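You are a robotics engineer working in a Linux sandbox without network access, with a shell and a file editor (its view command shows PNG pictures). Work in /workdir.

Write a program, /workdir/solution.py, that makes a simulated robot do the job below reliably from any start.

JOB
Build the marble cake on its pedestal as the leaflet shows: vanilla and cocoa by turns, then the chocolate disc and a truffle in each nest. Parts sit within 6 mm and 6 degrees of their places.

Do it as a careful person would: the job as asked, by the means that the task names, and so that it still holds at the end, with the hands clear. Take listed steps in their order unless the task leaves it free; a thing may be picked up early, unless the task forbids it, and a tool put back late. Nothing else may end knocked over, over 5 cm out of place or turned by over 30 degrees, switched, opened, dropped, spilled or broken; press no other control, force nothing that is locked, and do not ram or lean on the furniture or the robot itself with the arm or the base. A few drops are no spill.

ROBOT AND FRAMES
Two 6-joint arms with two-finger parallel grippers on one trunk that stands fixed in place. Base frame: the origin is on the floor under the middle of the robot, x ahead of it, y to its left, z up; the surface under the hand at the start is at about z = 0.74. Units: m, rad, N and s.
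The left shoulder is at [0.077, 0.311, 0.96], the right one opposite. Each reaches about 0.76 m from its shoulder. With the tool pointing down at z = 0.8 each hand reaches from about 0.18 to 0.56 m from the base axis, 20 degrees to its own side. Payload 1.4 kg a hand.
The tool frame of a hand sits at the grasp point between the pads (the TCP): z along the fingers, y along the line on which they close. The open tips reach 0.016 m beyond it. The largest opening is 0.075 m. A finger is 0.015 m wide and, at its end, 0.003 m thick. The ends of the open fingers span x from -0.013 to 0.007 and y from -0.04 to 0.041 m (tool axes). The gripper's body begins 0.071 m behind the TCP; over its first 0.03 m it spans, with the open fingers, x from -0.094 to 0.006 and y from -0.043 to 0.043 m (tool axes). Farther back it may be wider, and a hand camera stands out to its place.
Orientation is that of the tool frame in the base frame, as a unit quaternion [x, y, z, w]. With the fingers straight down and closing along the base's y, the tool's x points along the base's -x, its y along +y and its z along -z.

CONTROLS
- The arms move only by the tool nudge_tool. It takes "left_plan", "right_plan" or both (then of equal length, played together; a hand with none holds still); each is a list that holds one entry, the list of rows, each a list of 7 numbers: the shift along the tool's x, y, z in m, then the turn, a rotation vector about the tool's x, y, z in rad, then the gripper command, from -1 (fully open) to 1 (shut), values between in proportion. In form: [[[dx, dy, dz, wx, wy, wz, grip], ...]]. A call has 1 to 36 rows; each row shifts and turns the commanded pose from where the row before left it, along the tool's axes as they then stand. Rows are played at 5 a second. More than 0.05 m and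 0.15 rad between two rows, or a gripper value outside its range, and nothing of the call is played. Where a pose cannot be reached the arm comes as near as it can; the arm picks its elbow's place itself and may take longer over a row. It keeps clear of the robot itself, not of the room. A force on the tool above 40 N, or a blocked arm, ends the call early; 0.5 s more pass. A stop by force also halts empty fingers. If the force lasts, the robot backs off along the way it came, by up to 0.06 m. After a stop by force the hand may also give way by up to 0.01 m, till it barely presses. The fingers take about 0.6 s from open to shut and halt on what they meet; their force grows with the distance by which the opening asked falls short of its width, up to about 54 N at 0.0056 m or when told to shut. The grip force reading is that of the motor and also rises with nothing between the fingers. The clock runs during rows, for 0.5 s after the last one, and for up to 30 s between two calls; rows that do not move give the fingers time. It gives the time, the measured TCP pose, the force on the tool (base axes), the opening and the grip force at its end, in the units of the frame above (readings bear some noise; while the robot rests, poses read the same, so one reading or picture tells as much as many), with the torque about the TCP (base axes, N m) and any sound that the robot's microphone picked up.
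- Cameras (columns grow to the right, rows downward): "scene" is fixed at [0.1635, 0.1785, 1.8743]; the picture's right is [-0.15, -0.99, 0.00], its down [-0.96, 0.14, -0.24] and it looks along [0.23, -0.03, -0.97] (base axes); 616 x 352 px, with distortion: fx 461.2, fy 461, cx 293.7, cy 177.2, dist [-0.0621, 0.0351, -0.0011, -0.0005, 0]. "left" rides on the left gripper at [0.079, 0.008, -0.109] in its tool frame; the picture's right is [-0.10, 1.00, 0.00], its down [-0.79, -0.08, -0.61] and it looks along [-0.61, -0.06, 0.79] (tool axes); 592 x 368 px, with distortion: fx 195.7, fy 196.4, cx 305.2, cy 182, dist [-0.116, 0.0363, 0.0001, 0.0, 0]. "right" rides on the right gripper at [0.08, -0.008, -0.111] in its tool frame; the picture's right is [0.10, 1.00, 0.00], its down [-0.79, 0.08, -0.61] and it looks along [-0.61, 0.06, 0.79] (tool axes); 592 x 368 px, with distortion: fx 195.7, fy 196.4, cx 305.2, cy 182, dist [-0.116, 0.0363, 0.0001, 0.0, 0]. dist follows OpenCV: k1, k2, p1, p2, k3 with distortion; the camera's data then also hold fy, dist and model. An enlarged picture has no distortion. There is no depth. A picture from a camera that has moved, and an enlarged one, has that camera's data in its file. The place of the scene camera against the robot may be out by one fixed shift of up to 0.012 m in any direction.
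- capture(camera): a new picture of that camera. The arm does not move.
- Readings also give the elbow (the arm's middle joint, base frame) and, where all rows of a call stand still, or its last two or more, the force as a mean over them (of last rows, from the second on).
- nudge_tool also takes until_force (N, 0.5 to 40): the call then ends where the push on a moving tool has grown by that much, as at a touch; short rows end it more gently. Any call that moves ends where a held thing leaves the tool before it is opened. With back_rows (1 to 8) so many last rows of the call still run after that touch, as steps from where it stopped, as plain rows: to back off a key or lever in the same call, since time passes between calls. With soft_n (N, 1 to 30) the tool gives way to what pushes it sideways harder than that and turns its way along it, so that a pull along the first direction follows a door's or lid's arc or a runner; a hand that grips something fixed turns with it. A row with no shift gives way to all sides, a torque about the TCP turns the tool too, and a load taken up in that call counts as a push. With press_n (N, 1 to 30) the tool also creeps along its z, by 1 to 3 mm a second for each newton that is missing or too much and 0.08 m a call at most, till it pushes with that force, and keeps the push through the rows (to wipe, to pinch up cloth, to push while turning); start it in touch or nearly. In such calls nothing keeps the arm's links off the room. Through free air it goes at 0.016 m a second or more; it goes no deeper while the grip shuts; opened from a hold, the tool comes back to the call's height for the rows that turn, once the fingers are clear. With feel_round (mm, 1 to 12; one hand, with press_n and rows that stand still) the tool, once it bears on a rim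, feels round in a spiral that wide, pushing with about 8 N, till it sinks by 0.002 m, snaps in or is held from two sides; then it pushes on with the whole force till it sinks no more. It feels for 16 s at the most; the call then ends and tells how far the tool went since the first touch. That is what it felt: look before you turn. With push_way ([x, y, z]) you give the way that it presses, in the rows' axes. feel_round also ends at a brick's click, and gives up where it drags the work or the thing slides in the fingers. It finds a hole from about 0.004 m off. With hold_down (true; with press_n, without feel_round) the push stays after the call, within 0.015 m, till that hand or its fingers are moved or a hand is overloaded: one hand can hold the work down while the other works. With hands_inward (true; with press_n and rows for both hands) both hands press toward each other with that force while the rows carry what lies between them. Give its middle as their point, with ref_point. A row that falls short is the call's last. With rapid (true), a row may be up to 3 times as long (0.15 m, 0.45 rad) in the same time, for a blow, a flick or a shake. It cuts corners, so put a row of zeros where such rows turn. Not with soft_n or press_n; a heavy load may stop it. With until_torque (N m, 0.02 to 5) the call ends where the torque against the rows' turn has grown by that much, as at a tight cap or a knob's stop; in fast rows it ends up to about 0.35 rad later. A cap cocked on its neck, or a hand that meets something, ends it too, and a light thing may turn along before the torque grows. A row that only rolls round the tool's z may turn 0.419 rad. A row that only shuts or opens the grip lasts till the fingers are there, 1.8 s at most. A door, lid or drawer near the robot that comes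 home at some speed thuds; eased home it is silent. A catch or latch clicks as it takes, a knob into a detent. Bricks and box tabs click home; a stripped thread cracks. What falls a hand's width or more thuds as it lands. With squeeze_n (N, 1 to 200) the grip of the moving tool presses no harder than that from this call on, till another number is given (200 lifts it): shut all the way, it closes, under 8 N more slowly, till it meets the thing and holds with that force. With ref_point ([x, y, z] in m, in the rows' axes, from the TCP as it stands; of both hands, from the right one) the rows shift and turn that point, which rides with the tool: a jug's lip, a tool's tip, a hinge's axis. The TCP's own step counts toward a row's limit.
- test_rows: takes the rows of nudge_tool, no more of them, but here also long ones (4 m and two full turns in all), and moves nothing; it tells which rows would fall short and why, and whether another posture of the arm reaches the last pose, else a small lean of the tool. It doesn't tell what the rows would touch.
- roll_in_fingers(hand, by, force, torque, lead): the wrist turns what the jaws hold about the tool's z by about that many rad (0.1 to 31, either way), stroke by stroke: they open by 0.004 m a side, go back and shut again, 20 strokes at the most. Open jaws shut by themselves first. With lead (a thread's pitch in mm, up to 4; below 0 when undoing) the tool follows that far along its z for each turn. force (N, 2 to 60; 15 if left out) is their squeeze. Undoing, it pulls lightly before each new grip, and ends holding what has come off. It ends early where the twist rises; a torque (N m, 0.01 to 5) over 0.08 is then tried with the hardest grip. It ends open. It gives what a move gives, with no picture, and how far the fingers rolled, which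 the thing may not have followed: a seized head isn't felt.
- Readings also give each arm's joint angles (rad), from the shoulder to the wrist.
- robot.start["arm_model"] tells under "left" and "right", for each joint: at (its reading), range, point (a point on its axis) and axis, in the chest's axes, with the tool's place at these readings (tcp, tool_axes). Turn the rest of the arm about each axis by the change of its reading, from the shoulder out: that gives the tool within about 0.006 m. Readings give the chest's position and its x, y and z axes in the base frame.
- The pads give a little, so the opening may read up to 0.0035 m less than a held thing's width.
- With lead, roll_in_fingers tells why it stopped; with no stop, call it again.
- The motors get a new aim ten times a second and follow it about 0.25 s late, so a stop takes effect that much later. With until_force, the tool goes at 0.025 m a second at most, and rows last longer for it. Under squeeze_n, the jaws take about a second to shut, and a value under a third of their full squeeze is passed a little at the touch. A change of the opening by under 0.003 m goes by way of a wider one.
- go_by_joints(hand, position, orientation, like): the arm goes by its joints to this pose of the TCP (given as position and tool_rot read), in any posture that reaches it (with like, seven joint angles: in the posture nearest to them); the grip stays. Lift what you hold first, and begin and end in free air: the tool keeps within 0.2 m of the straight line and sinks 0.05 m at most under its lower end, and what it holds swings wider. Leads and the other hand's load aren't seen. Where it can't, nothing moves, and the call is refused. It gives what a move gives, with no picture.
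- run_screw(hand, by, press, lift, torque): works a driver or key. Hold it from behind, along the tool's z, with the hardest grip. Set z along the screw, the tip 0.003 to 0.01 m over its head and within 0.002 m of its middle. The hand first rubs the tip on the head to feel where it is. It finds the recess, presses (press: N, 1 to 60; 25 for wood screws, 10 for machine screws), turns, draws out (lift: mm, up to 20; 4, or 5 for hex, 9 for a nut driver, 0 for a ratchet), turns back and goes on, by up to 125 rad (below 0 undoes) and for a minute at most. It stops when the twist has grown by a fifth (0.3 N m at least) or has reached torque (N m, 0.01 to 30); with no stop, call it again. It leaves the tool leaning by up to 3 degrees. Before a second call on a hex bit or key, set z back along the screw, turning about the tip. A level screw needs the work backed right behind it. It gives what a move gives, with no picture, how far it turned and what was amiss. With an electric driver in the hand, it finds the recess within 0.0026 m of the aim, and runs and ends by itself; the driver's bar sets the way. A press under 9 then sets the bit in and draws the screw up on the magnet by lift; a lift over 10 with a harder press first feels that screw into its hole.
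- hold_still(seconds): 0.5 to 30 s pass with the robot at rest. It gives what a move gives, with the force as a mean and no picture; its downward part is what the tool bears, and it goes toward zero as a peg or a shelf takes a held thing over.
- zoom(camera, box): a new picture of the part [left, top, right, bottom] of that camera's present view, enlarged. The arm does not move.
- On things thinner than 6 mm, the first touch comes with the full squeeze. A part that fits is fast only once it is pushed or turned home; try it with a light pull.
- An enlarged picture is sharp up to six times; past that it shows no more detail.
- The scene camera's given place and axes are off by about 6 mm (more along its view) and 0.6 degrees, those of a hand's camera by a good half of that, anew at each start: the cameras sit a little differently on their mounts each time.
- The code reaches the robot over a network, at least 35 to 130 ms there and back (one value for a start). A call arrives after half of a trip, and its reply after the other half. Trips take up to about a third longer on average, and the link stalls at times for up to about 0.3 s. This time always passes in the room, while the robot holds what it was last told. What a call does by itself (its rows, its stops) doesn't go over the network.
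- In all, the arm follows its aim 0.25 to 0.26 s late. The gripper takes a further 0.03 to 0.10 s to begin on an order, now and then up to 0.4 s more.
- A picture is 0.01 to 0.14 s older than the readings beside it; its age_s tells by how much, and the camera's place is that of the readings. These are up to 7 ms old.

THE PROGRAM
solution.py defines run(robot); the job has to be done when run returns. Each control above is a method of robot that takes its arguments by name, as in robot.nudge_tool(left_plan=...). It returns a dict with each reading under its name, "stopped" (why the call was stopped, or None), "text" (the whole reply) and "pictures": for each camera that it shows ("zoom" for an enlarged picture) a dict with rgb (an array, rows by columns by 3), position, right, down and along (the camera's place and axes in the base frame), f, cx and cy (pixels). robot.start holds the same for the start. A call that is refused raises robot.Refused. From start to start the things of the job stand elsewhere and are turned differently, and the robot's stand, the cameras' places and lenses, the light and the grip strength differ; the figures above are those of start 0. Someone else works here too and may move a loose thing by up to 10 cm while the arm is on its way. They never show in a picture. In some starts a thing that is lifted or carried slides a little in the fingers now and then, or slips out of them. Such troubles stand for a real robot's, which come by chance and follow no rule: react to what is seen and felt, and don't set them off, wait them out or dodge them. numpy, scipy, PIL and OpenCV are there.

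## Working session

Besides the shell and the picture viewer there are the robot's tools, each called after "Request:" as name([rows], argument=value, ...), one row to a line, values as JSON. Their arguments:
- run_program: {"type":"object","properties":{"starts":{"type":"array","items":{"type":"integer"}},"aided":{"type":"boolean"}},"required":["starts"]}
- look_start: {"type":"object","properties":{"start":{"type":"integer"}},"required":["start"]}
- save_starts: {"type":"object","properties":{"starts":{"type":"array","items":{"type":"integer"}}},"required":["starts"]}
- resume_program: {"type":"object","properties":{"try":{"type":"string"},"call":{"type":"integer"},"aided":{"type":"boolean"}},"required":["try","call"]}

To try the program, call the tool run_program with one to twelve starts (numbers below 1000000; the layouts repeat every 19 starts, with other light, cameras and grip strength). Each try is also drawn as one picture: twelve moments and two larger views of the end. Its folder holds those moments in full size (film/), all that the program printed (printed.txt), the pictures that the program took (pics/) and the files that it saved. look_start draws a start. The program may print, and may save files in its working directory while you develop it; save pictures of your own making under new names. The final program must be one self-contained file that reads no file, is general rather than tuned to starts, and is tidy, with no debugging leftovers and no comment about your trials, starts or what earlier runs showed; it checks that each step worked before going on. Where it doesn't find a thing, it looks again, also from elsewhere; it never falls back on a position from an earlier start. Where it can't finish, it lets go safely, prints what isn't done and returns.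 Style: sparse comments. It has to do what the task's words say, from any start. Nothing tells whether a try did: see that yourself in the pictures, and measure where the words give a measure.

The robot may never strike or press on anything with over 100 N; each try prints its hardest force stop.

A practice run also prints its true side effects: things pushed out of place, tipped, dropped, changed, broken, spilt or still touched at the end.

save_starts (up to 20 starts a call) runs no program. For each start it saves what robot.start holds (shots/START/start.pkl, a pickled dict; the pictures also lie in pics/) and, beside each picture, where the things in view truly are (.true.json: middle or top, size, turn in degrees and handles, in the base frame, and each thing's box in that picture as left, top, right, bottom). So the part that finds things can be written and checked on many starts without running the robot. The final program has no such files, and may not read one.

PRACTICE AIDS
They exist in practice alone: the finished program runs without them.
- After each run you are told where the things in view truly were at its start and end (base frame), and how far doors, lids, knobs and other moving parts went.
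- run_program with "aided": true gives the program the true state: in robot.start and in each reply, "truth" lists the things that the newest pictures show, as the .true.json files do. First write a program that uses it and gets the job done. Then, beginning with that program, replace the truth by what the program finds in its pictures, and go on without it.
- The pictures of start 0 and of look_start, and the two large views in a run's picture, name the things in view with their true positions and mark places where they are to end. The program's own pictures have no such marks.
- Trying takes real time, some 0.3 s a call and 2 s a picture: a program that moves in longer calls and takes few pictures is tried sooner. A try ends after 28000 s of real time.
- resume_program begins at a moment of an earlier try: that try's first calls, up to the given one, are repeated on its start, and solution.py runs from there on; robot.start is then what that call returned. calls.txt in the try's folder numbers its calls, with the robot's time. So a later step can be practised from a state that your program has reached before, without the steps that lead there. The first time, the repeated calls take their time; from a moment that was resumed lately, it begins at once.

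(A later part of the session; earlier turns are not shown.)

Request:
run_program(starts=[112,113,114,115,116,117,118,119,120,121,122,123], aided=false)

```text
start 112: the program ran to its end; ended at 685 s after 508 calls; force stops 0; side effects: none; picture: runs/018_start112/film.png
truly, at the start (base frame, m): cake pedestal middle [0.367, 0.158, 0.76], turned -92.0 degrees; large vanilla ring middle [0.283, 0.511, 0.758], turned -90.0 degrees; small cocoa ring middle [0.259, -0.025, 0.758], turned -90.0 degrees; vanilla core middle [0.355, -0.348, 0.754], turned -97.0 degrees; large cocoa ring middle [0.284, 0.355, 0.758], turned -90.0 degrees; small vanilla ring middle [0.259, -0.145, 0.758], turned -90.0 degrees; cocoa core middle [0.279, -0.307, 0.754], turned -130.0 degrees; large vanilla ring middle [0.439, 0.512, 0.758], turned -90.0 degrees; small cocoa ring middle [0.379, -0.025, 0.758], turned -90.0 degrees; vanilla core middle [0.409, -0.115, 0.758], turned 160.0 degrees; marbled chocolate disc middle [0.44, 0.356, 0.761], turned -90.0 degrees; pink truffle middle [0.472, -0.003, 0.755], turned -90.0 degrees; pink truffle middle [0.494, -0.073, 0.755], turned 81.0 degrees; pink truffle middle [0.472, -0.113, 0.755], turned -90.0 degrees; pink truffle middle [0.472, -0.168, 0.755], turned -90.0 degrees; pink truffle middle [0.472, -0.223, 0.755], turned -90.0 degrees
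truly, at the end (base frame, m): cake pedestal middle [0.367, 0.158, 0.76], turned -92.0 degrees; large vanilla ring middle [0.367, 0.157, 0.794], turned -151.0 degrees; small cocoa ring middle [0.367, 0.156, 0.794], turned -59.0 degrees; large cocoa ring middle [0.367, 0.157, 0.822], turned -179.0 degrees; small vanilla ring middle [0.367, 0.156, 0.822], turned -61.0 degrees; large vanilla ring middle [0.367, 0.157, 0.85], turned -148.0 degrees; small cocoa ring middle [0.368, 0.156, 0.85], turned -77.0 degrees; vanilla core middle [0.368, 0.157, 0.794], turned -141.0 degrees; marbled chocolate disc middle [0.368, 0.158, 0.881], turned -91.0 degrees; pink truffle middle [0.383, 0.202, 0.881], turned -91.0 degrees; pink truffle middle [0.331, 0.186, 0.881], turned 79.0 degrees; pink truffle middle [0.414, 0.157, 0.881], turned -16.0 degrees; pink truffle middle [0.332, 0.131, 0.881], turned -46.0 degrees; pink truffle middle [0.383, 0.115, 0.881], turned -15.0 degrees; large ring tray middle [0.362, 0.434, 0.745], turned -90.0 degrees; small ring tray middle [0.354, -0.113, 0.745], turned -90.0 degrees

start 113: the program ran to its end; ended at 637 s after 477 calls; force stops 0; side effects: none; picture: runs/018_start113/film.png
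truly, at the start (base frame, m): cake pedestal middle [0.434, 0.255, 0.76], turned -90.0 degrees; large vanilla ring middle [0.328, 0.636, 0.758], turned -95.0 degrees; small cocoa ring middle [0.309, 0.075, 0.758], turned -90.0 degrees; vanilla core middle [0.423, -0.054, 0.758], turned -177.0 degrees; large cocoa ring middle [0.314, 0.481, 0.758], turned -95.0 degrees; small vanilla ring middle [0.309, -0.045, 0.758], turned -90.0 degrees; cocoa core middle [0.518, -0.201, 0.754], turned -179.0 degrees; large vanilla ring middle [0.483, 0.622, 0.758], turned -95.0 degrees; small cocoa ring middle [0.429, 0.075, 0.758], turned -90.0 degrees; vanilla core middle [0.402, -0.245, 0.754], turned 147.0 degrees; marbled chocolate disc middle [0.469, 0.467, 0.761], turned -95.0 degrees; pink truffle middle [0.522, 0.097, 0.755], turned -90.0 degrees; pink truffle middle [0.522, 0.042, 0.755], turned -90.0 degrees; pink truffle middle [0.522, -0.013, 0.755], turned -90.0 degrees; pink truffle middle [0.522, -0.068, 0.755], turned -90.0 degrees; pink truffle middle [0.522, -0.123, 0.755], turned -90.0 degrees
truly, at the end (base frame, m): cake pedestal middle [0.434, 0.255, 0.76], turned -90.0 degrees; large vanilla ring middle [0.434, 0.256, 0.794], turned -143.0 degrees; small cocoa ring middle [0.434, 0.255, 0.794], turned -58.0 degrees; vanilla core middle [0.435, 0.255, 0.794], turned -147.0 degrees; large cocoa ring middle [0.433, 0.255, 0.822], turned -141.0 degrees; small vanilla ring middle [0.435, 0.255, 0.822], turned -45.0 degrees; cocoa core middle [0.435, 0.256, 0.822], turned -87.0 degrees; large vanilla ring middle [0.434, 0.255, 0.85], turned -110.0 degrees; small cocoa ring middle [0.433, 0.256, 0.85], turned -76.0 degrees; vanilla core middle [0.432,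 0.256, 0.85], turned -123.0 degrees; marbled chocolate disc middle [0.434, 0.255, 0.881], turned -89.0 degrees; pink truffle middle [0.446, 0.298, 0.881], turned -59.0 degrees; pink truffle middle [0.396, 0.282, 0.881], turned -61.0 degrees; pink truffle middle [0.48, 0.256, 0.881], turned 0.0 degrees; pink truffle middle [0.398, 0.227, 0.881], turned -59.0 degrees; pink truffle middle [0.45, 0.211, 0.881], turned -43.0 degrees

start 114: the program ran to its end; ended at 606 s after 457 calls; force stops 0; side effects: none; picture: runs/018_start114/film.png
truly, at the start (base frame, m): cake pedestal middle [0.411, 0.264, 0.76], turned -86.0 degrees; large vanilla ring middle [0.326, 0.619, 0.758], turned -88.0 degrees; small cocoa ring middle [0.309, 0.075, 0.758], turned -90.0 degrees; vanilla core middle [0.426, -0.028, 0.758], turned -90.0 degrees; large cocoa ring middle [0.332, 0.463, 0.758], turned -88.0 degrees; small vanilla ring middle [0.325, -0.112, 0.758], turned -21.0 degrees; cocoa core middle [0.505, -0.257, 0.754], turned 73.0 degrees; large vanilla ring middle [0.482, 0.624, 0.758], turned -88.0 degrees; small cocoa ring middle [0.429, 0.075, 0.758], turned -90.0 degrees; vanilla core middle [0.391, -0.219, 0.754], turned -15.0 degrees; marbled chocolate disc middle [0.488, 0.468, 0.761], turned -88.0 degrees; pink truffle middle [0.515, 0.08, 0.755], turned -76.0 degrees; pink truffle middle [0.522, 0.042, 0.755], turned -90.0 degrees; pink truffle middle [0.522, -0.013, 0.755], turned -90.0 degrees; pink truffle middle [0.497, -0.067, 0.755], turned 140.0 degrees; pink truffle middle [0.503, -0.148, 0.755], turned 176.0 degrees
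truly, at the end (base frame, m): cake pedestal middle [0.411, 0.264, 0.76], turned -86.0 degrees; large vanilla ring middle [0.412, 0.263, 0.794], turned -134.0 degrees; small cocoa ring middle [0.411, 0.264, 0.794], turned -45.0 degrees; vanilla core middle [0.412, 0.265, 0.794], turned -59.0 degrees; large cocoa ring middle [0.411, 0.263, 0.822], turned -149.0 degrees; small vanilla ring middle [0.411, 0.264, 0.822], turned 25.0 degrees; cocoa core middle [0.411, 0.264, 0.822], turned 165.0 degrees; large vanilla ring middle [0.412, 0.265, 0.85], turned -147.0 degrees; small cocoa ring middle [0.412, 0.265, 0.85], turned -59.0 degrees; vanilla core middle [0.412, 0.264, 0.85], turned 62.0 degrees; marbled chocolate disc middle [0.412, 0.265, 0.881], turned -90.0 degrees; pink truffle middle [0.426, 0.309, 0.881], turned -1.0 degrees; pink truffle middle [0.376, 0.292, 0.881], turned -74.0 degrees; pink truffle middle [0.458, 0.264, 0.881], turned -14.0 degrees; pink truffle middle [0.374, 0.238, 0.881], turned -130.0 degrees; pink truffle middle [0.425, 0.22, 0.881], turned -141.0 degrees

start 115: the program ran to its end; ended at 729 s after 539 calls; force stops 0; side effects: none; picture: runs/018_start115/film.png
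truly, at the start (base frame, m): cake pedestal middle [0.484, 0.205, 0.76], turned -90.0 degrees; large vanilla ring middle [0.36, 0.572, 0.758], turned -91.0 degrees; small cocoa ring middle [0.359, 0.025, 0.758], turned -90.0 degrees; vanilla core middle [0.342, 0.177, 0.754], turned 91.0 degrees; large cocoa ring middle [0.356, 0.416, 0.758], turned -91.0 degrees; small vanilla ring middle [0.346, -0.294, 0.754], turned -87.0 degrees; cocoa core middle [0.42, -0.091, 0.758], turned 94.0 degrees; large vanilla ring middle [0.516, 0.569, 0.758], turned -91.0 degrees; small cocoa ring middle [0.479, 0.025, 0.758], turned -90.0 degrees; vanilla core middle [0.515, -0.247, 0.754], turned -28.0 degrees; marbled chocolate disc middle [0.512, 0.413, 0.761], turned -91.0 degrees; pink truffle middle [0.554, 0.039, 0.755], turned 17.0 degrees; pink truffle middle [0.572, -0.008, 0.755], turned -90.0 degrees; pink truffle middle [0.572, -0.063, 0.755], turned -90.0 degrees; pink truffle middle [0.572, -0.118, 0.755], turned -90.0 degrees; pink truffle middle [0.572, -0.173, 0.755], turned -90.0 degrees
truly, at the end (base frame, m): cake pedestal middle [0.484, 0.205, 0.76], turned -90.0 degrees; large vanilla ring middle [0.484, 0.205, 0.794], turned -136.0 degrees; small cocoa ring middle [0.483, 0.205, 0.794], turned -61.0 degrees; vanilla core middle [0.484, 0.206, 0.794], turned 108.0 degrees; large cocoa ring middle [0.483, 0.205, 0.822], turned -137.0 degrees; small vanilla ring middle [0.483, 0.205, 0.822], turned -10.0 degrees; cocoa core middle [0.483, 0.206, 0.822], turned 123.0 degrees; large vanilla ring middle [0.484, 0.204, 0.85], turned -122.0 degrees; small cocoa ring middle [0.483, 0.205, 0.85], turned -57.0 degrees; vanilla core middle [0.483, 0.205, 0.85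], turned 47.0 degrees; marbled chocolate disc middle [0.483, 0.206, 0.881], turned -89.0 degrees; pink truffle middle [0.497, 0.249, 0.881], turned 46.0 degrees; pink truffle middle [0.447, 0.232, 0.881], turned -49.0 degrees; pink truffle middle [0.53, 0.206, 0.881], turned -59.0 degrees; pink truffle middle [0.446, 0.177, 0.881], turned -122.0 degrees; pink truffle middle [0.498, 0.162, 0.881], turned -45.0 degrees

start 116: the program ran to its end; ended at 690 s after 524 calls; force stops 0; side effects: none; picture: runs/018_start116/film.png
truly, at the start (base frame, m): cake pedestal middle [0.427, 0.167, 0.76], turned -93.0 degrees; large vanilla ring middle [0.306, 0.518, 0.758], turned -90.0 degrees; small cocoa ring middle [0.309, -0.025, 0.758], turned -90.0 degrees; vanilla core middle [0.273, 0.156, 0.754], turned -131.0 degrees; large cocoa ring middle [0.307, 0.362, 0.758], turned -90.0 degrees; small vanilla ring middle [0.309, -0.145, 0.758], turned -90.0 degrees; cocoa core middle [0.486, -0.335, 0.754], turned 42.0 degrees; large vanilla ring middle [0.462, 0.519, 0.758], turned -90.0 degrees; small cocoa ring middle [0.427, -0.103, 0.758], turned 113.0 degrees; vanilla core middle [0.287, -0.296, 0.754], turned -78.0 degrees; marbled chocolate disc middle [0.463, 0.363, 0.761], turned -90.0 degrees; pink truffle middle [0.522, -0.003, 0.755], turned -90.0 degrees; pink truffle middle [0.522, -0.058, 0.755], turned -90.0 degrees; pink truffle middle [0.522, -0.113, 0.755], turned -90.0 degrees; pink truffle middle [0.522, -0.168, 0.755], turned -90.0 degrees; pink truffle middle [0.532, -0.206, 0.755], turned -93.0 degrees
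truly, at the end (base frame, m): cake pedestal middle [0.427, 0.167, 0.76], turned -93.0 degrees; large vanilla ring middle [0.426, 0.166, 0.794], turned -151.0 degrees; small cocoa ring middle [0.426, 0.166, 0.794], turned -59.0 degrees; vanilla core middle [0.427, 0.166, 0.794], turned -86.0 degrees; large cocoa ring middle [0.427, 0.167, 0.822], turned -90.0 degrees; small vanilla ring middle [0.426, 0.166, 0.822], turned -59.0 degrees; cocoa core middle [0.427, 0.166, 0.822], turned 132.0 degrees; large vanilla ring middle [0.426, 0.168, 0.85], turned -150.0 degrees; small cocoa ring middle [0.427, 0.166, 0.85], turned 116.0 degrees; vanilla core middle [0.426, 0.167, 0.85], turned 59.0 degrees; marbled chocolate disc middle [0.426, 0.165, 0.881], turned -18.0 degrees; pink truffle middle [0.442, 0.208, 0.881], turned -13.0 degrees; pink truffle middle [0.39, 0.192, 0.881], turned -59.0 degrees; pink truffle middle [0.472, 0.165, 0.881], turned -32.0 degrees; pink truffle middle [0.39, 0.138, 0.881], turned -122.0 degrees; pink truffle middle [0.441, 0.121, 0.881], turned -33.0 degrees

start 117: the program ran to its end; ended at 623 s after 456 calls; force stops 0; side effects: none; picture: runs/018_start117/film.png
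truly, at the start (base frame, m): cake pedestal middle [0.364, 0.204, 0.76], turned -90.0 degrees; large vanilla ring middle [0.271, 0.587, 0.758], turned -95.0 degrees; small cocoa ring middle [0.259, 0.025, 0.758], turned -90.0 degrees; vanilla core middle [0.289, -0.258, 0.754], turned 8.0 degrees; large cocoa ring middle [0.257, 0.432, 0.758], turned -95.0 degrees; small vanilla ring middle [0.259, -0.095, 0.758], turned -90.0 degrees; cocoa core middle [0.414, -0.111, 0.758], turned -94.0 degrees; large vanilla ring middle [0.426, 0.573, 0.758], turned -95.0 degrees; small cocoa ring middle [0.379, 0.025, 0.758], turned -90.0 degrees; vanilla core middle [0.297, -0.181, 0.758], turned 64.0 degrees; marbled chocolate disc middle [0.412, 0.418, 0.761], turned -95.0 degrees; pink truffle middle [0.472, 0.047, 0.755], turned -90.0 degrees; pink truffle middle [0.472, -0.008, 0.755], turned -90.0 degrees; pink truffle middle [0.472, -0.063, 0.755], turned -90.0 degrees; pink truffle middle [0.472, -0.118, 0.755], turned -90.0 degrees; pink truffle middle [0.472, -0.173, 0.755], turned -90.0 degrees
truly, at the end (base frame, m): cake pedestal middle [0.364, 0.204, 0.76], turned -90.0 degrees; large vanilla ring middle [0.363, 0.204, 0.794], turned 132.0 degrees; small cocoa ring middle [0.364, 0.204, 0.794], turned -44.0 degrees; vanilla core middle [0.365, 0.204, 0.85], turned 39.0 degrees; large cocoa ring middle [0.364, 0.204, 0.822], turned -170.0 degrees; small vanilla ring middle [0.364, 0.204, 0.822], turned -49.0 degrees; cocoa core middle [0.364, 0.204, 0.822], turned -33.0 degrees; large vanilla ring middle [0.363, 0.204, 0.85], turned -155.0 degrees; small cocoa ring middle [0.364, 0.204, 0.85], turned -75.0 degrees; vanilla core middle [0.364, 0.204, 0.794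], turned 156.0 degrees; marbled chocolate disc middle [0.364, 0.204, 0.881], turned -162.0 degrees; pink truffle middle [0.378, 0.249, 0.881], turned -88.0 degrees; pink truffle middle [0.326, 0.231, 0.881], turned -74.0 degrees; pink truffle middle [0.41, 0.204, 0.881], turned -14.0 degrees; pink truffle middle [0.327, 0.177, 0.881], turned -60.0 degrees; pink truffle middle [0.378, 0.16, 0.881], turned -46.0 degrees

start 118: the program ran to its end; ended at 707 s after 520 calls; force stops 0; side effects: none; picture: runs/018_start118/film.png
truly, at the start (base frame, m): cake pedestal middle [0.443, 0.175, 0.76], turned -87.0 degrees; large vanilla ring middle [0.387, 0.524, 0.758], turned -90.0 degrees; small cocoa ring middle [0.359, -0.025, 0.758], turned -90.0 degrees; vanilla core middle [0.404, -0.33, 0.754], turned -177.0 degrees; large cocoa ring middle [0.386, 0.368, 0.758], turned -90.0 degrees; small vanilla ring middle [0.359, -0.145, 0.758], turned -90.0 degrees; cocoa core middle [0.546, -0.361, 0.754], turned -126.0 degrees; large vanilla ring middle [0.543, 0.523, 0.758], turned -90.0 degrees; small cocoa ring middle [0.479, -0.025, 0.758], turned -90.0 degrees; vanilla core middle [0.377, -0.238, 0.758], turned -31.0 degrees; marbled chocolate disc middle [0.542, 0.367, 0.761], turned -90.0 degrees; pink truffle middle [0.572, -0.003, 0.755], turned -90.0 degrees; pink truffle middle [0.572, -0.058, 0.755], turned -90.0 degrees; pink truffle middle [0.572, -0.113, 0.755], turned -90.0 degrees; pink truffle middle [0.572, -0.168, 0.755], turned -90.0 degrees; pink truffle middle [0.58, -0.277, 0.751], turned 127.0 degrees
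truly, at the end (base frame, m): cake pedestal middle [0.443, 0.175, 0.76], turned -87.0 degrees; large vanilla ring middle [0.442, 0.175, 0.794], turned -151.0 degrees; small cocoa ring middle [0.443, 0.175, 0.794], turned -74.0 degrees; vanilla core middle [0.444, 0.175, 0.85], turned -84.0 degrees; large cocoa ring middle [0.443, 0.175, 0.822], turned -120.0 degrees; small vanilla ring middle [0.444, 0.175, 0.822], turned -76.0 degrees; cocoa core middle [0.443, 0.175, 0.822], turned -35.0 degrees; large vanilla ring middle [0.443, 0.174, 0.85], turned -166.0 degrees; small cocoa ring middle [0.444, 0.175, 0.85], turned -76.0 degrees; vanilla core middle [0.442, 0.174, 0.794], turned 28.0 degrees; marbled chocolate disc middle [0.443, 0.174, 0.881], turned -161.0 degrees; pink truffle middle [0.458, 0.218, 0.881], turned -44.0 degrees; pink truffle middle [0.406, 0.201, 0.881], turned -44.0 degrees; pink truffle middle [0.49, 0.174, 0.881], turned -45.0 degrees; pink truffle middle [0.407, 0.146, 0.881], turned -91.0 degrees; pink truffle middle [0.459, 0.131, 0.881], turned -138.0 degrees

start 119: the program ran to its end; ended at 698 s after 509 calls; force stops 0; side effects: none; picture: runs/018_start119/film.png
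truly, at the start (base frame, m): cake pedestal middle [0.311, 0.151, 0.76], turned 167.0 degrees; large vanilla ring middle [0.264, 0.516, 0.758], turned -88.0 degrees; small cocoa ring middle [0.259, -0.025, 0.758], turned -90.0 degrees; vanilla core middle [0.41, -0.125, 0.758], turned 139.0 degrees; large cocoa ring middle [0.27, 0.36, 0.758], turned -88.0 degrees; small vanilla ring middle [0.259, -0.145, 0.758], turned -90.0 degrees; cocoa core middle [0.424, -0.333, 0.754], turned -47.0 degrees; large vanilla ring middle [0.42, 0.522, 0.758], turned -88.0 degrees; small cocoa ring middle [0.379, -0.025, 0.758], turned -90.0 degrees; vanilla core middle [0.338, -0.336, 0.754], turned -173.0 degrees; marbled chocolate disc middle [0.426, 0.366, 0.761], turned -88.0 degrees; pink truffle middle [0.472, -0.003, 0.755], turned -90.0 degrees; pink truffle middle [0.492, -0.046, 0.755], turned 89.0 degrees; pink truffle middle [0.472, -0.113, 0.755], turned -90.0 degrees; pink truffle middle [0.472, -0.168, 0.755], turned -90.0 degrees; pink truffle middle [0.447, -0.23, 0.755], turned -150.0 degrees
truly, at the end (base frame, m): cake pedestal middle [0.311, 0.151, 0.76], turned 168.0 degrees; large vanilla ring middle [0.311, 0.15, 0.794], turned -178.0 degrees; small cocoa ring middle [0.31, 0.15, 0.794], turned -60.0 degrees; vanilla core middle [0.311, 0.149, 0.794], turned -145.0 degrees; large cocoa ring middle [0.31, 0.151, 0.822], turned -179.0 degrees; small vanilla ring middle [0.31, 0.15, 0.822], turned -60.0 degrees; cocoa core middle [0.311, 0.15, 0.822], turned 73.0 degrees; large vanilla ring middle [0.31, 0.15, 0.85], turned -148.0 degrees; small cocoa ring middle [0.31, 0.149, 0.85], turned -74.0 degrees; vanilla core middle [0.311, 0.15, 0.85],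 turned -145.0 degrees; marbled chocolate disc middle [0.311, 0.151, 0.881], turned -18.0 degrees; pink truffle middle [0.324, 0.195, 0.881], turned -75.0 degrees; pink truffle middle [0.273, 0.178, 0.881], turned 56.0 degrees; pink truffle middle [0.356, 0.151, 0.881], turned -91.0 degrees; pink truffle middle [0.275, 0.122, 0.881], turned -90.0 degrees; pink truffle middle [0.327, 0.106, 0.881], turned -120.0 degrees

start 120: the program ran to its end; ended at 757 s after 551 calls; force stops 0; side effects: none; picture: runs/018_start120/film.png
truly, at the start (base frame, m): cake pedestal middle [0.378, 0.156, 0.76], turned -92.0 degrees; large vanilla ring middle [0.256, 0.528, 0.758], turned -88.0 degrees; small cocoa ring middle [0.259, -0.025, 0.758], turned -90.0 degrees; vanilla core middle [0.306, -0.16, 0.758], turned -66.0 degrees; large cocoa ring middle [0.262, 0.372, 0.758], turned -88.0 degrees; small vanilla ring middle [0.428, -0.328, 0.754], turned 100.0 degrees; cocoa core middle [0.266, -0.302, 0.754], turned 18.0 degrees; large vanilla ring middle [0.412, 0.534, 0.758], turned -88.0 degrees; small cocoa ring middle [0.379, -0.025, 0.758], turned -90.0 degrees; vanilla core middle [0.377, -0.211, 0.758], turned -97.0 degrees; marbled chocolate disc middle [0.418, 0.378, 0.761], turned -88.0 degrees; pink truffle middle [0.463, -0.023, 0.755], turned -173.0 degrees; pink truffle middle [0.472, -0.058, 0.755], turned -90.0 degrees; pink truffle middle [0.472, -0.113, 0.755], turned -90.0 degrees; pink truffle middle [0.481, -0.163, 0.755], turned 56.0 degrees; pink truffle middle [0.472, -0.223, 0.755], turned -90.0 degrees
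truly, at the end (base frame, m): cake pedestal middle [0.378, 0.156, 0.76], turned -92.0 degrees; large vanilla ring middle [0.378, 0.156, 0.794], turned -177.0 degrees; small cocoa ring middle [0.378, 0.157, 0.794], turned -62.0 degrees; vanilla core middle [0.378, 0.156, 0.794], turned -35.0 degrees; large cocoa ring middle [0.378, 0.156, 0.822], turned -97.0 degrees; small vanilla ring middle [0.377, 0.157, 0.822], turned -171.0 degrees; large vanilla ring middle [0.377, 0.155, 0.85], turned -148.0 degrees; small cocoa ring middle [0.377, 0.155, 0.85], turned -74.0 degrees; vanilla core middle [0.377, 0.154, 0.85], turned -24.0 degrees; marbled chocolate disc middle [0.378, 0.156, 0.881], turned -90.0 degrees; pink truffle middle [0.393, 0.201, 0.881], turned -98.0 degrees; pink truffle middle [0.342, 0.184, 0.881], turned -45.0 degrees; pink truffle middle [0.424, 0.156, 0.881], turned -31.0 degrees; pink truffle middle [0.341, 0.129, 0.881], turned 117.0 degrees; pink truffle middle [0.392, 0.113, 0.881], turned -45.0 degrees; large ring tray middle [0.337, 0.453, 0.745], turned -88.0 degrees

start 121: the program ran to its end; ended at 720 s after 520 calls; force stops 0; side effects: none; picture: runs/018_start121/film.png
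truly, at the start (base frame, m): cake pedestal middle [0.434, 0.155, 0.76], turned -90.0 degrees; large vanilla ring middle [0.329, 0.514, 0.758], turned -88.0 degrees; small cocoa ring middle [0.309, -0.025, 0.758], turned -90.0 degrees; vanilla core middle [0.41, -0.12, 0.758], turned -26.0 degrees; large cocoa ring middle [0.335, 0.358, 0.758], turned -88.0 degrees; small vanilla ring middle [0.314, -0.163, 0.758], turned 5.0 degrees; cocoa core middle [0.344, -0.352, 0.754], turned -109.0 degrees; large vanilla ring middle [0.485, 0.52, 0.758], turned -88.0 degrees; small cocoa ring middle [0.429, -0.025, 0.758], turned -90.0 degrees; vanilla core middle [0.523, -0.306, 0.754], turned -74.0 degrees; marbled chocolate disc middle [0.491, 0.365, 0.761], turned -88.0 degrees; pink truffle middle [0.522, -0.003, 0.755], turned -90.0 degrees; pink truffle middle [0.54, -0.071, 0.755], turned -162.0 degrees; pink truffle middle [0.522, -0.113, 0.755], turned -90.0 degrees; pink truffle middle [0.522, -0.168, 0.755], turned -90.0 degrees; pink truffle middle [0.509, -0.237, 0.755], turned 136.0 degrees
truly, at the end (base frame, m): cake pedestal middle [0.434, 0.155, 0.76], turned -90.0 degrees; large vanilla ring middle [0.433, 0.154, 0.794], turned -149.0 degrees; small cocoa ring middle [0.434, 0.154, 0.794], turned -62.0 degrees; vanilla core middle [0.434, 0.155, 0.794], turned 35.0 degrees; large cocoa ring middle [0.434, 0.156, 0.822], turned -134.0 degrees; small vanilla ring middle [0.435, 0.155, 0.822], turned 35.0 degrees; cocoa core middle [0.434, 0.156, 0.822], turned -20.0 degrees; large vanilla ring middle [0.434, 0.155, 0.85], turned -134.0 degrees; small cocoa ring middle [0.434, 0.156, 0.85], turned -76.0 degrees; vanilla core middle [0.434, 0.155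, 0.85], turned 4.0 degrees; marbled chocolate disc middle [0.434, 0.155, 0.881], turned -90.0 degrees; pink truffle middle [0.447, 0.199, 0.881], turned -47.0 degrees; pink truffle middle [0.397, 0.182, 0.881], turned -104.0 degrees; pink truffle middle [0.48, 0.154, 0.881], turned -30.0 degrees; pink truffle middle [0.398, 0.128, 0.881], turned -59.0 degrees; pink truffle middle [0.449, 0.112, 0.881], turned 121.0 degrees

start 122: the program ran to its end; ended at 657 s after 492 calls; force stops 0; side effects: none; picture: runs/018_start122/film.png
truly, at the start (base frame, m): cake pedestal middle [0.361, 0.169, 0.76], turned -89.0 degrees; large vanilla ring middle [0.281, 0.536, 0.758], turned -93.0 degrees; small cocoa ring middle [0.259, -0.025, 0.758], turned -90.0 degrees; vanilla core middle [0.405, -0.135, 0.758], turned -86.0 degrees; large cocoa ring middle [0.273, 0.381, 0.758], turned -93.0 degrees; small vanilla ring middle [0.259, -0.145, 0.758], turned -90.0 degrees; cocoa core middle [0.255, -0.231, 0.758], turned -88.0 degrees; large vanilla ring middle [0.437, 0.528, 0.758], turned -93.0 degrees; small cocoa ring middle [0.379, -0.025, 0.758], turned -90.0 degrees; vanilla core middle [0.441, -0.307, 0.754], turned -39.0 degrees; marbled chocolate disc middle [0.429, 0.372, 0.761], turned -93.0 degrees; pink truffle middle [0.45, -0.009, 0.755], turned 17.0 degrees; pink truffle middle [0.472, -0.058, 0.755], turned -90.0 degrees; pink truffle middle [0.472, -0.113, 0.755], turned -90.0 degrees; pink truffle middle [0.472, -0.168, 0.755], turned -90.0 degrees; pink truffle middle [0.472, -0.223, 0.755], turned -90.0 degrees
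truly, at the end (base frame, m): cake pedestal middle [0.361, 0.169, 0.76], turned -89.0 degrees; large vanilla ring middle [0.36, 0.169, 0.794], turned -172.0 degrees; small cocoa ring middle [0.36, 0.169, 0.794], turned -44.0 degrees; vanilla core middle [0.361, 0.169, 0.794], turned 19.0 degrees; large cocoa ring middle [0.36, 0.168, 0.822], turned -169.0 degrees; small vanilla ring middle [0.361, 0.167, 0.822], turned -49.0 degrees; large vanilla ring middle [0.36, 0.169, 0.85], turned -153.0 degrees; small cocoa ring middle [0.36, 0.169, 0.85], turned -76.0 degrees; vanilla core middle [0.361, 0.169, 0.85], turned 27.0 degrees; marbled chocolate disc middle [0.361, 0.169, 0.881], turned -162.0 degrees; pink truffle middle [0.376, 0.214, 0.881], turned 32.0 degrees; pink truffle middle [0.325, 0.196, 0.881], turned -62.0 degrees; pink truffle middle [0.408, 0.17, 0.881], turned -33.0 degrees; pink truffle middle [0.324, 0.142, 0.881], turned -45.0 degrees; pink truffle middle [0.376, 0.125, 0.881], turned -32.0 degrees; large ring tray middle [0.355, 0.454, 0.745], turned -93.0 degrees

start 123: the program ran to its end; ended at 616 s after 452 calls; force stops 0; side effects: none; picture: runs/018_start123/film.png
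truly, at the start (base frame, m): cake pedestal middle [0.378, 0.223, 0.76], turned -93.0 degrees; large vanilla ring middle [0.256, 0.578, 0.758], turned -87.0 degrees; small cocoa ring middle [0.259, 0.025, 0.758], turned -90.0 degrees; vanilla core middle [0.376, -0.078, 0.758], turned -90.0 degrees; large cocoa ring middle [0.265, 0.422, 0.758], turned -87.0 degrees; small vanilla ring middle [0.273, -0.129, 0.758], turned 146.0 degrees; cocoa core middle [0.385, -0.156, 0.758], turned 54.0 degrees; large vanilla ring middle [0.412, 0.587, 0.758], turned -87.0 degrees; small cocoa ring middle [0.379, 0.025, 0.758], turned -90.0 degrees; vanilla core middle [0.453, -0.25, 0.754], turned 63.0 degrees; marbled chocolate disc middle [0.421, 0.431, 0.761], turned -87.0 degrees; pink truffle middle [0.472, 0.047, 0.755], turned -90.0 degrees; pink truffle middle [0.472, -0.008, 0.755], turned -90.0 degrees; pink truffle middle [0.472, -0.063, 0.755], turned -90.0 degrees; pink truffle middle [0.472, -0.118, 0.755], turned -90.0 degrees; pink truffle middle [0.472, -0.173, 0.755], turned -90.0 degrees
truly, at the end (base frame, m): cake pedestal middle [0.378, 0.223, 0.76], turned -93.0 degrees; large vanilla ring middle [0.378, 0.223, 0.794], turned 169.0 degrees; small cocoa ring middle [0.378, 0.224, 0.794], turned -44.0 degrees; vanilla core middle [0.378, 0.223, 0.794], turned -59.0 degrees; large cocoa ring middle [0.377, 0.223, 0.822], turned -162.0 degrees; small vanilla ring middle [0.377, 0.223, 0.822], turned -153.0 degrees; cocoa core middle [0.377, 0.224, 0.822], turned 136.0 degrees; large vanilla ring middle [0.378, 0.224, 0.85], turned -148.0 degrees; small cocoa ring middle [0.379, 0.223, 0.85], turned -58.0 degrees; vanilla core middle [0.379, 0.223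, 0.85], turned 138.0 degrees; marbled chocolate disc middle [0.377, 0.223, 0.881], turned -90.0 degrees; pink truffle middle [0.391, 0.267, 0.881], turned -76.0 degrees; pink truffle middle [0.339, 0.25, 0.881], turned -76.0 degrees; pink truffle middle [0.423, 0.223, 0.881], turned -31.0 degrees; pink truffle middle [0.34, 0.197, 0.881], turned -60.0 degrees; pink truffle middle [0.39, 0.18, 0.881], turned -44.0 degrees
```

```bash
cd /workdir; for d in runs/018_*; do echo $d go_by=$(grep -c go_by $d/calls.txt) printed=$(wc -c < $d/printed.txt) at: $(grep go_by $d/calls.txt | awk '{print $1}' | tr '\n' ' '); done; cat my/sheet.py; ls runs/018_start112 runs/018_start112/pics | head -20; head -5 runs/018_start112/calls.txt | cut -c1-200
```

```text
runs/018_start112 go_by=4 printed=0 at: 1 8 505 507
runs/018_start113 go_by=4 printed=0 at: 1 8 474 476
runs/018_start114 go_by=4 printed=0 at: 1 8 454 456
runs/018_start115 go_by=4 printed=0 at: 1 8 536 538
runs/018_start116 go_by=4 printed=0 at: 1 8 521 523
runs/018_start117 go_by=4 printed=0 at: 1 8 453 455
runs/018_start118 go_by=4 printed=0 at: 1 8 517 519
runs/018_start119 go_by=4 printed=0 at: 1 8 506 508
runs/018_start120 go_by=8 printed=0 at: 1 8 110 113 127 130 548 550
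runs/018_start121 go_by=4 printed=0 at: 1 8 517 519
runs/018_start122 go_by=4 printed=0 at: 1 8 489 491
runs/018_start123 go_by=4 printed=0 at: 1 8 449 451
import sys,glob,cv2,numpy as np
def sheet(run,out,lo=0,hi=9999,cols=14):
    fs=[f for f in sorted(glob.glob(f'/workdir/runs/{run}/pics/*_zoom.png')) if lo<=int(f.split('/')[-1].split('_')[0])<=hi]
    w=1820//cols; h=w*218//350; S=np.zeros((-(-len(fs)//cols)*h,cols*w,3),np.uint8)
    for i,f in enumerate(fs):
        im=cv2.resize(cv2.imread(f),(w,h),interpolation=cv2.INTER_AREA); im=(255*(im/255)**.7).astype(np.uint8)
        cv2.putText(im,f.split('/')[-1].split('_')[0],(2,12),0,.42,(255,0,0),1); S[i//cols*h:][:h,i%cols*w:][:,:w]=im
    cv2.imwrite(f'/workdir/my/{out}.png',S); print(len(fs))
sheet(sys.argv[1],sys.argv[2],*map(int,sys.argv[3:]))
runs/018_start112:
calls.txt
film
film.png
pics
printed.txt
solution.py

runs/018_start112/pics:
000_left.json
000_left.png
000_right.json
000_right.png
000_scene.json
000_scene.png
003_zoom.json
003_zoom.png
005_zoom.json
005_zoom.png
007_zoom.json
1 0.8 s go_by_joints
2 2.0 s nudge_tool
3 2.1 s zoom
4 3.5 s nudge_tool
5 3.6 s zoom
```

View /workdir/runs/018_start112/film.png

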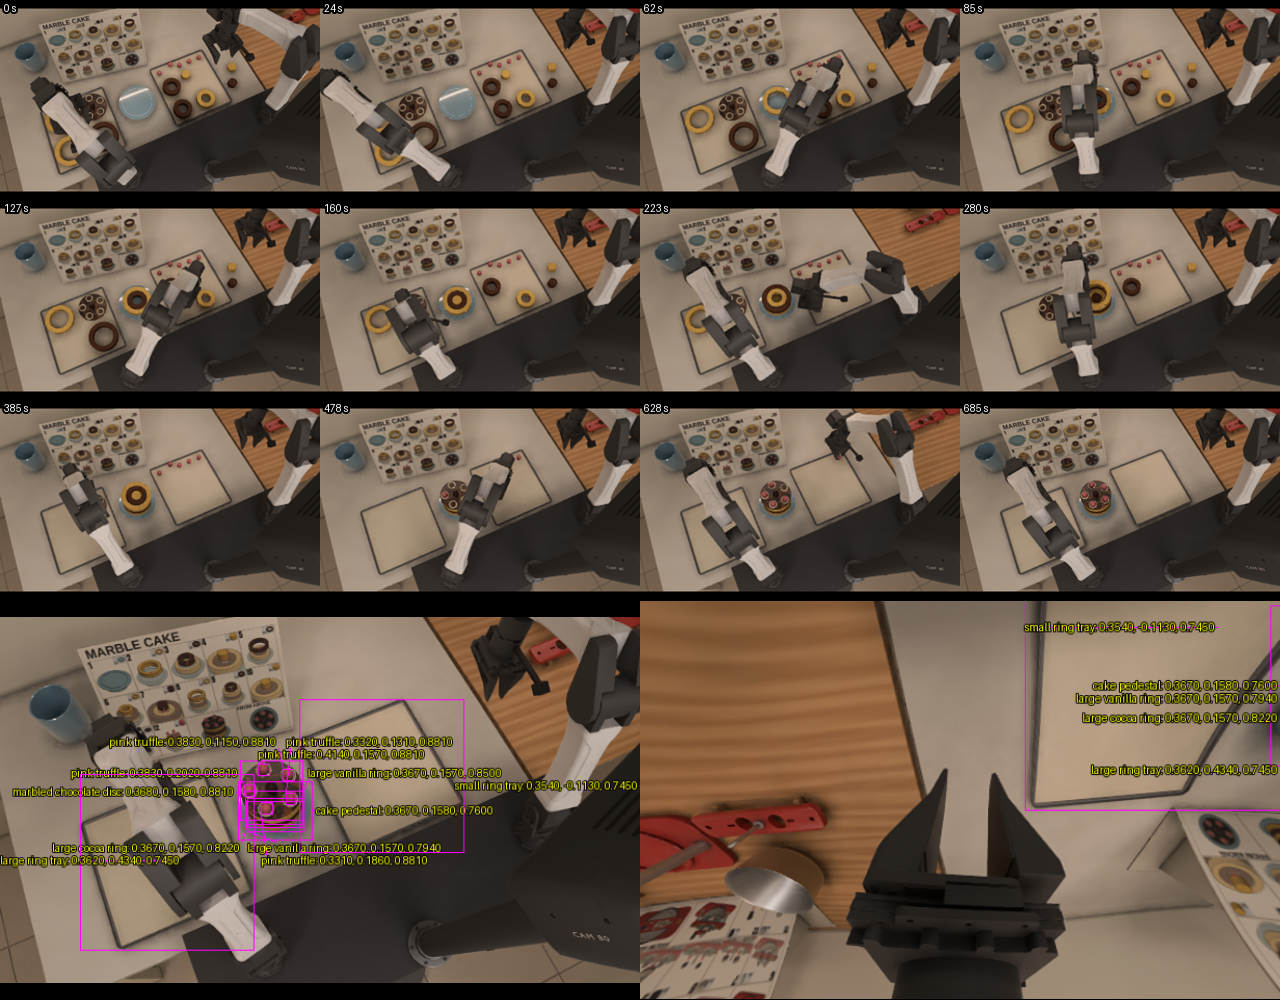

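```bash
cd /workdir && python my/sheet.py 018_start120 a 85 175 6; python my/sheet.py 018_start112 b 170 340 10; sed -n 100,135p runs/018_start120/calls.txt | tr '\n' ';'
```

```text
21
54
100 128.7 s nudge_tool;101 128.8 s zoom;102 131.1 s nudge_tool;103 131.2 s zoom;104 133.1 s nudge_tool;105 134.1 s nudge_tool;106 136.6 s nudge_tool;107 138.2 s nudge_tool;108 138.3 s zoom;109 141.4 s nudge_tool;110 142.2 s go_by_joints;111 143.4 s nudge_tool;112 144.9 s nudge_tool;113 145.7 s go_by_joints;114 147.9 s nudge_tool;115 148.0 s zoom;116 151.8 s nudge_tool;117 152.0 s zoom;118 154.3 s nudge_tool;119 154.4 s zoom;120 156.3 s nudge_tool;121 157.3 s nudge_tool;122 158.3 s nudge_tool;123 160.3 s nudge_tool;124 162.0 s nudge_tool;125 162.1 s zoom;126 164.4 s nudge_tool;127 165.2 s go_by_joints;128 166.4 s nudge_tool;129 167.9 s nudge_tool;130 168.7 s go_by_joints;131 170.9 s nudge_tool;132 171.0 s zoom;133 173.4 s nudge_tool;134 173.5 s zoom;135 175.9 s nudge_tool;
```

View /workdir/my/a.png

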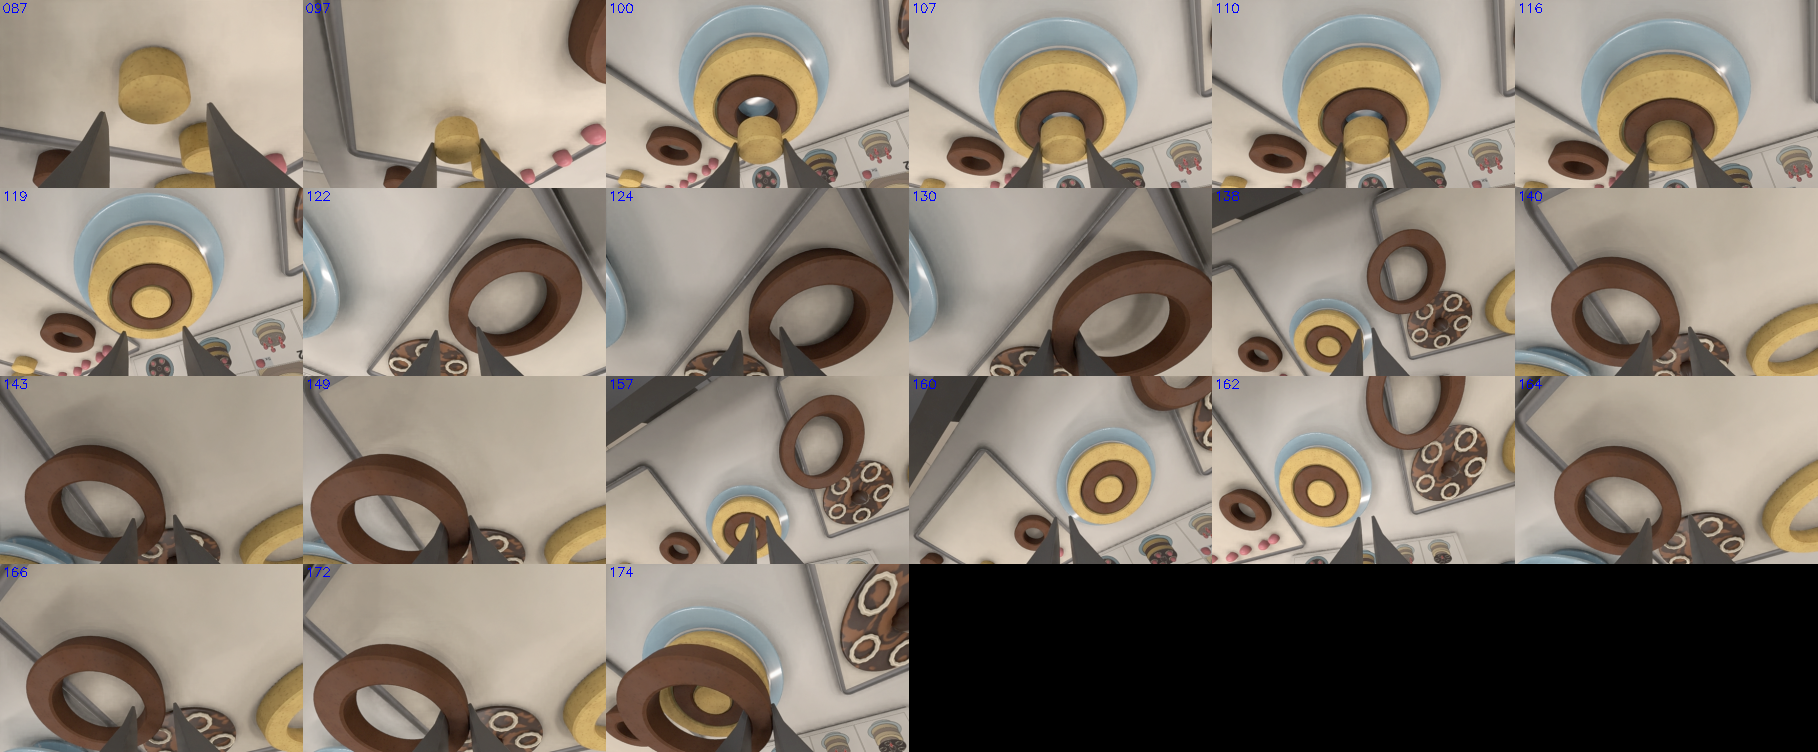

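View /workdir/my/b.png

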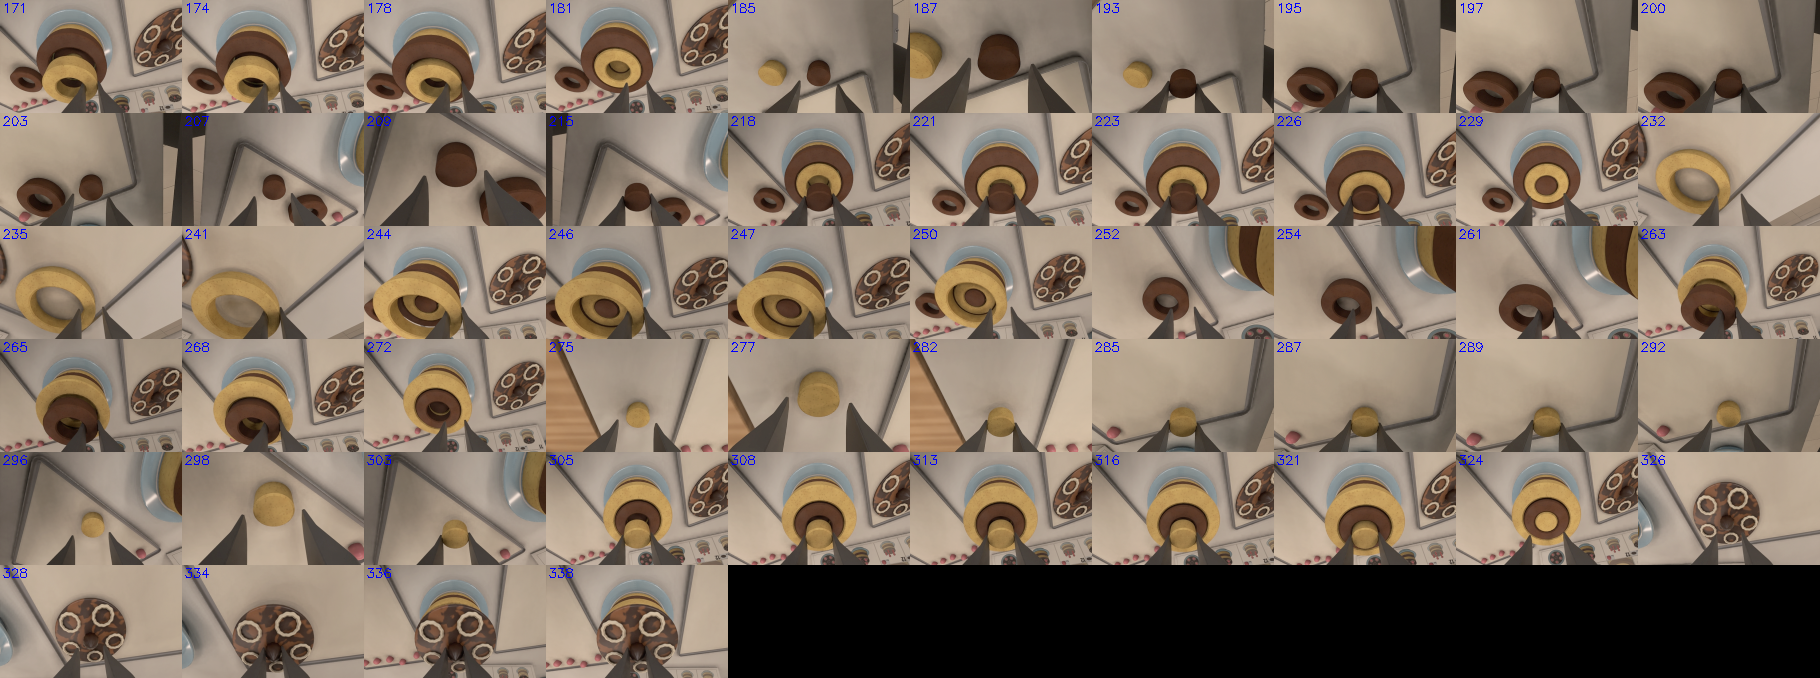

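```bash
cd /workdir && python my/sheet.py 018_start120 a 225 300 10; python my/sheet.py 018_start122 b 180 260 10; python - <<'E'
import cv2,numpy as np
a=cv2.imread('/workdir/my/a.png'); b=cv2.imread('/workdir/my/b.png')
cv2.imwrite('/workdir/my/c.png',np.vstack([a,np.full((8,a.shape[1],3),255,np.uint8),b]))
E
```

```text
24
25
```

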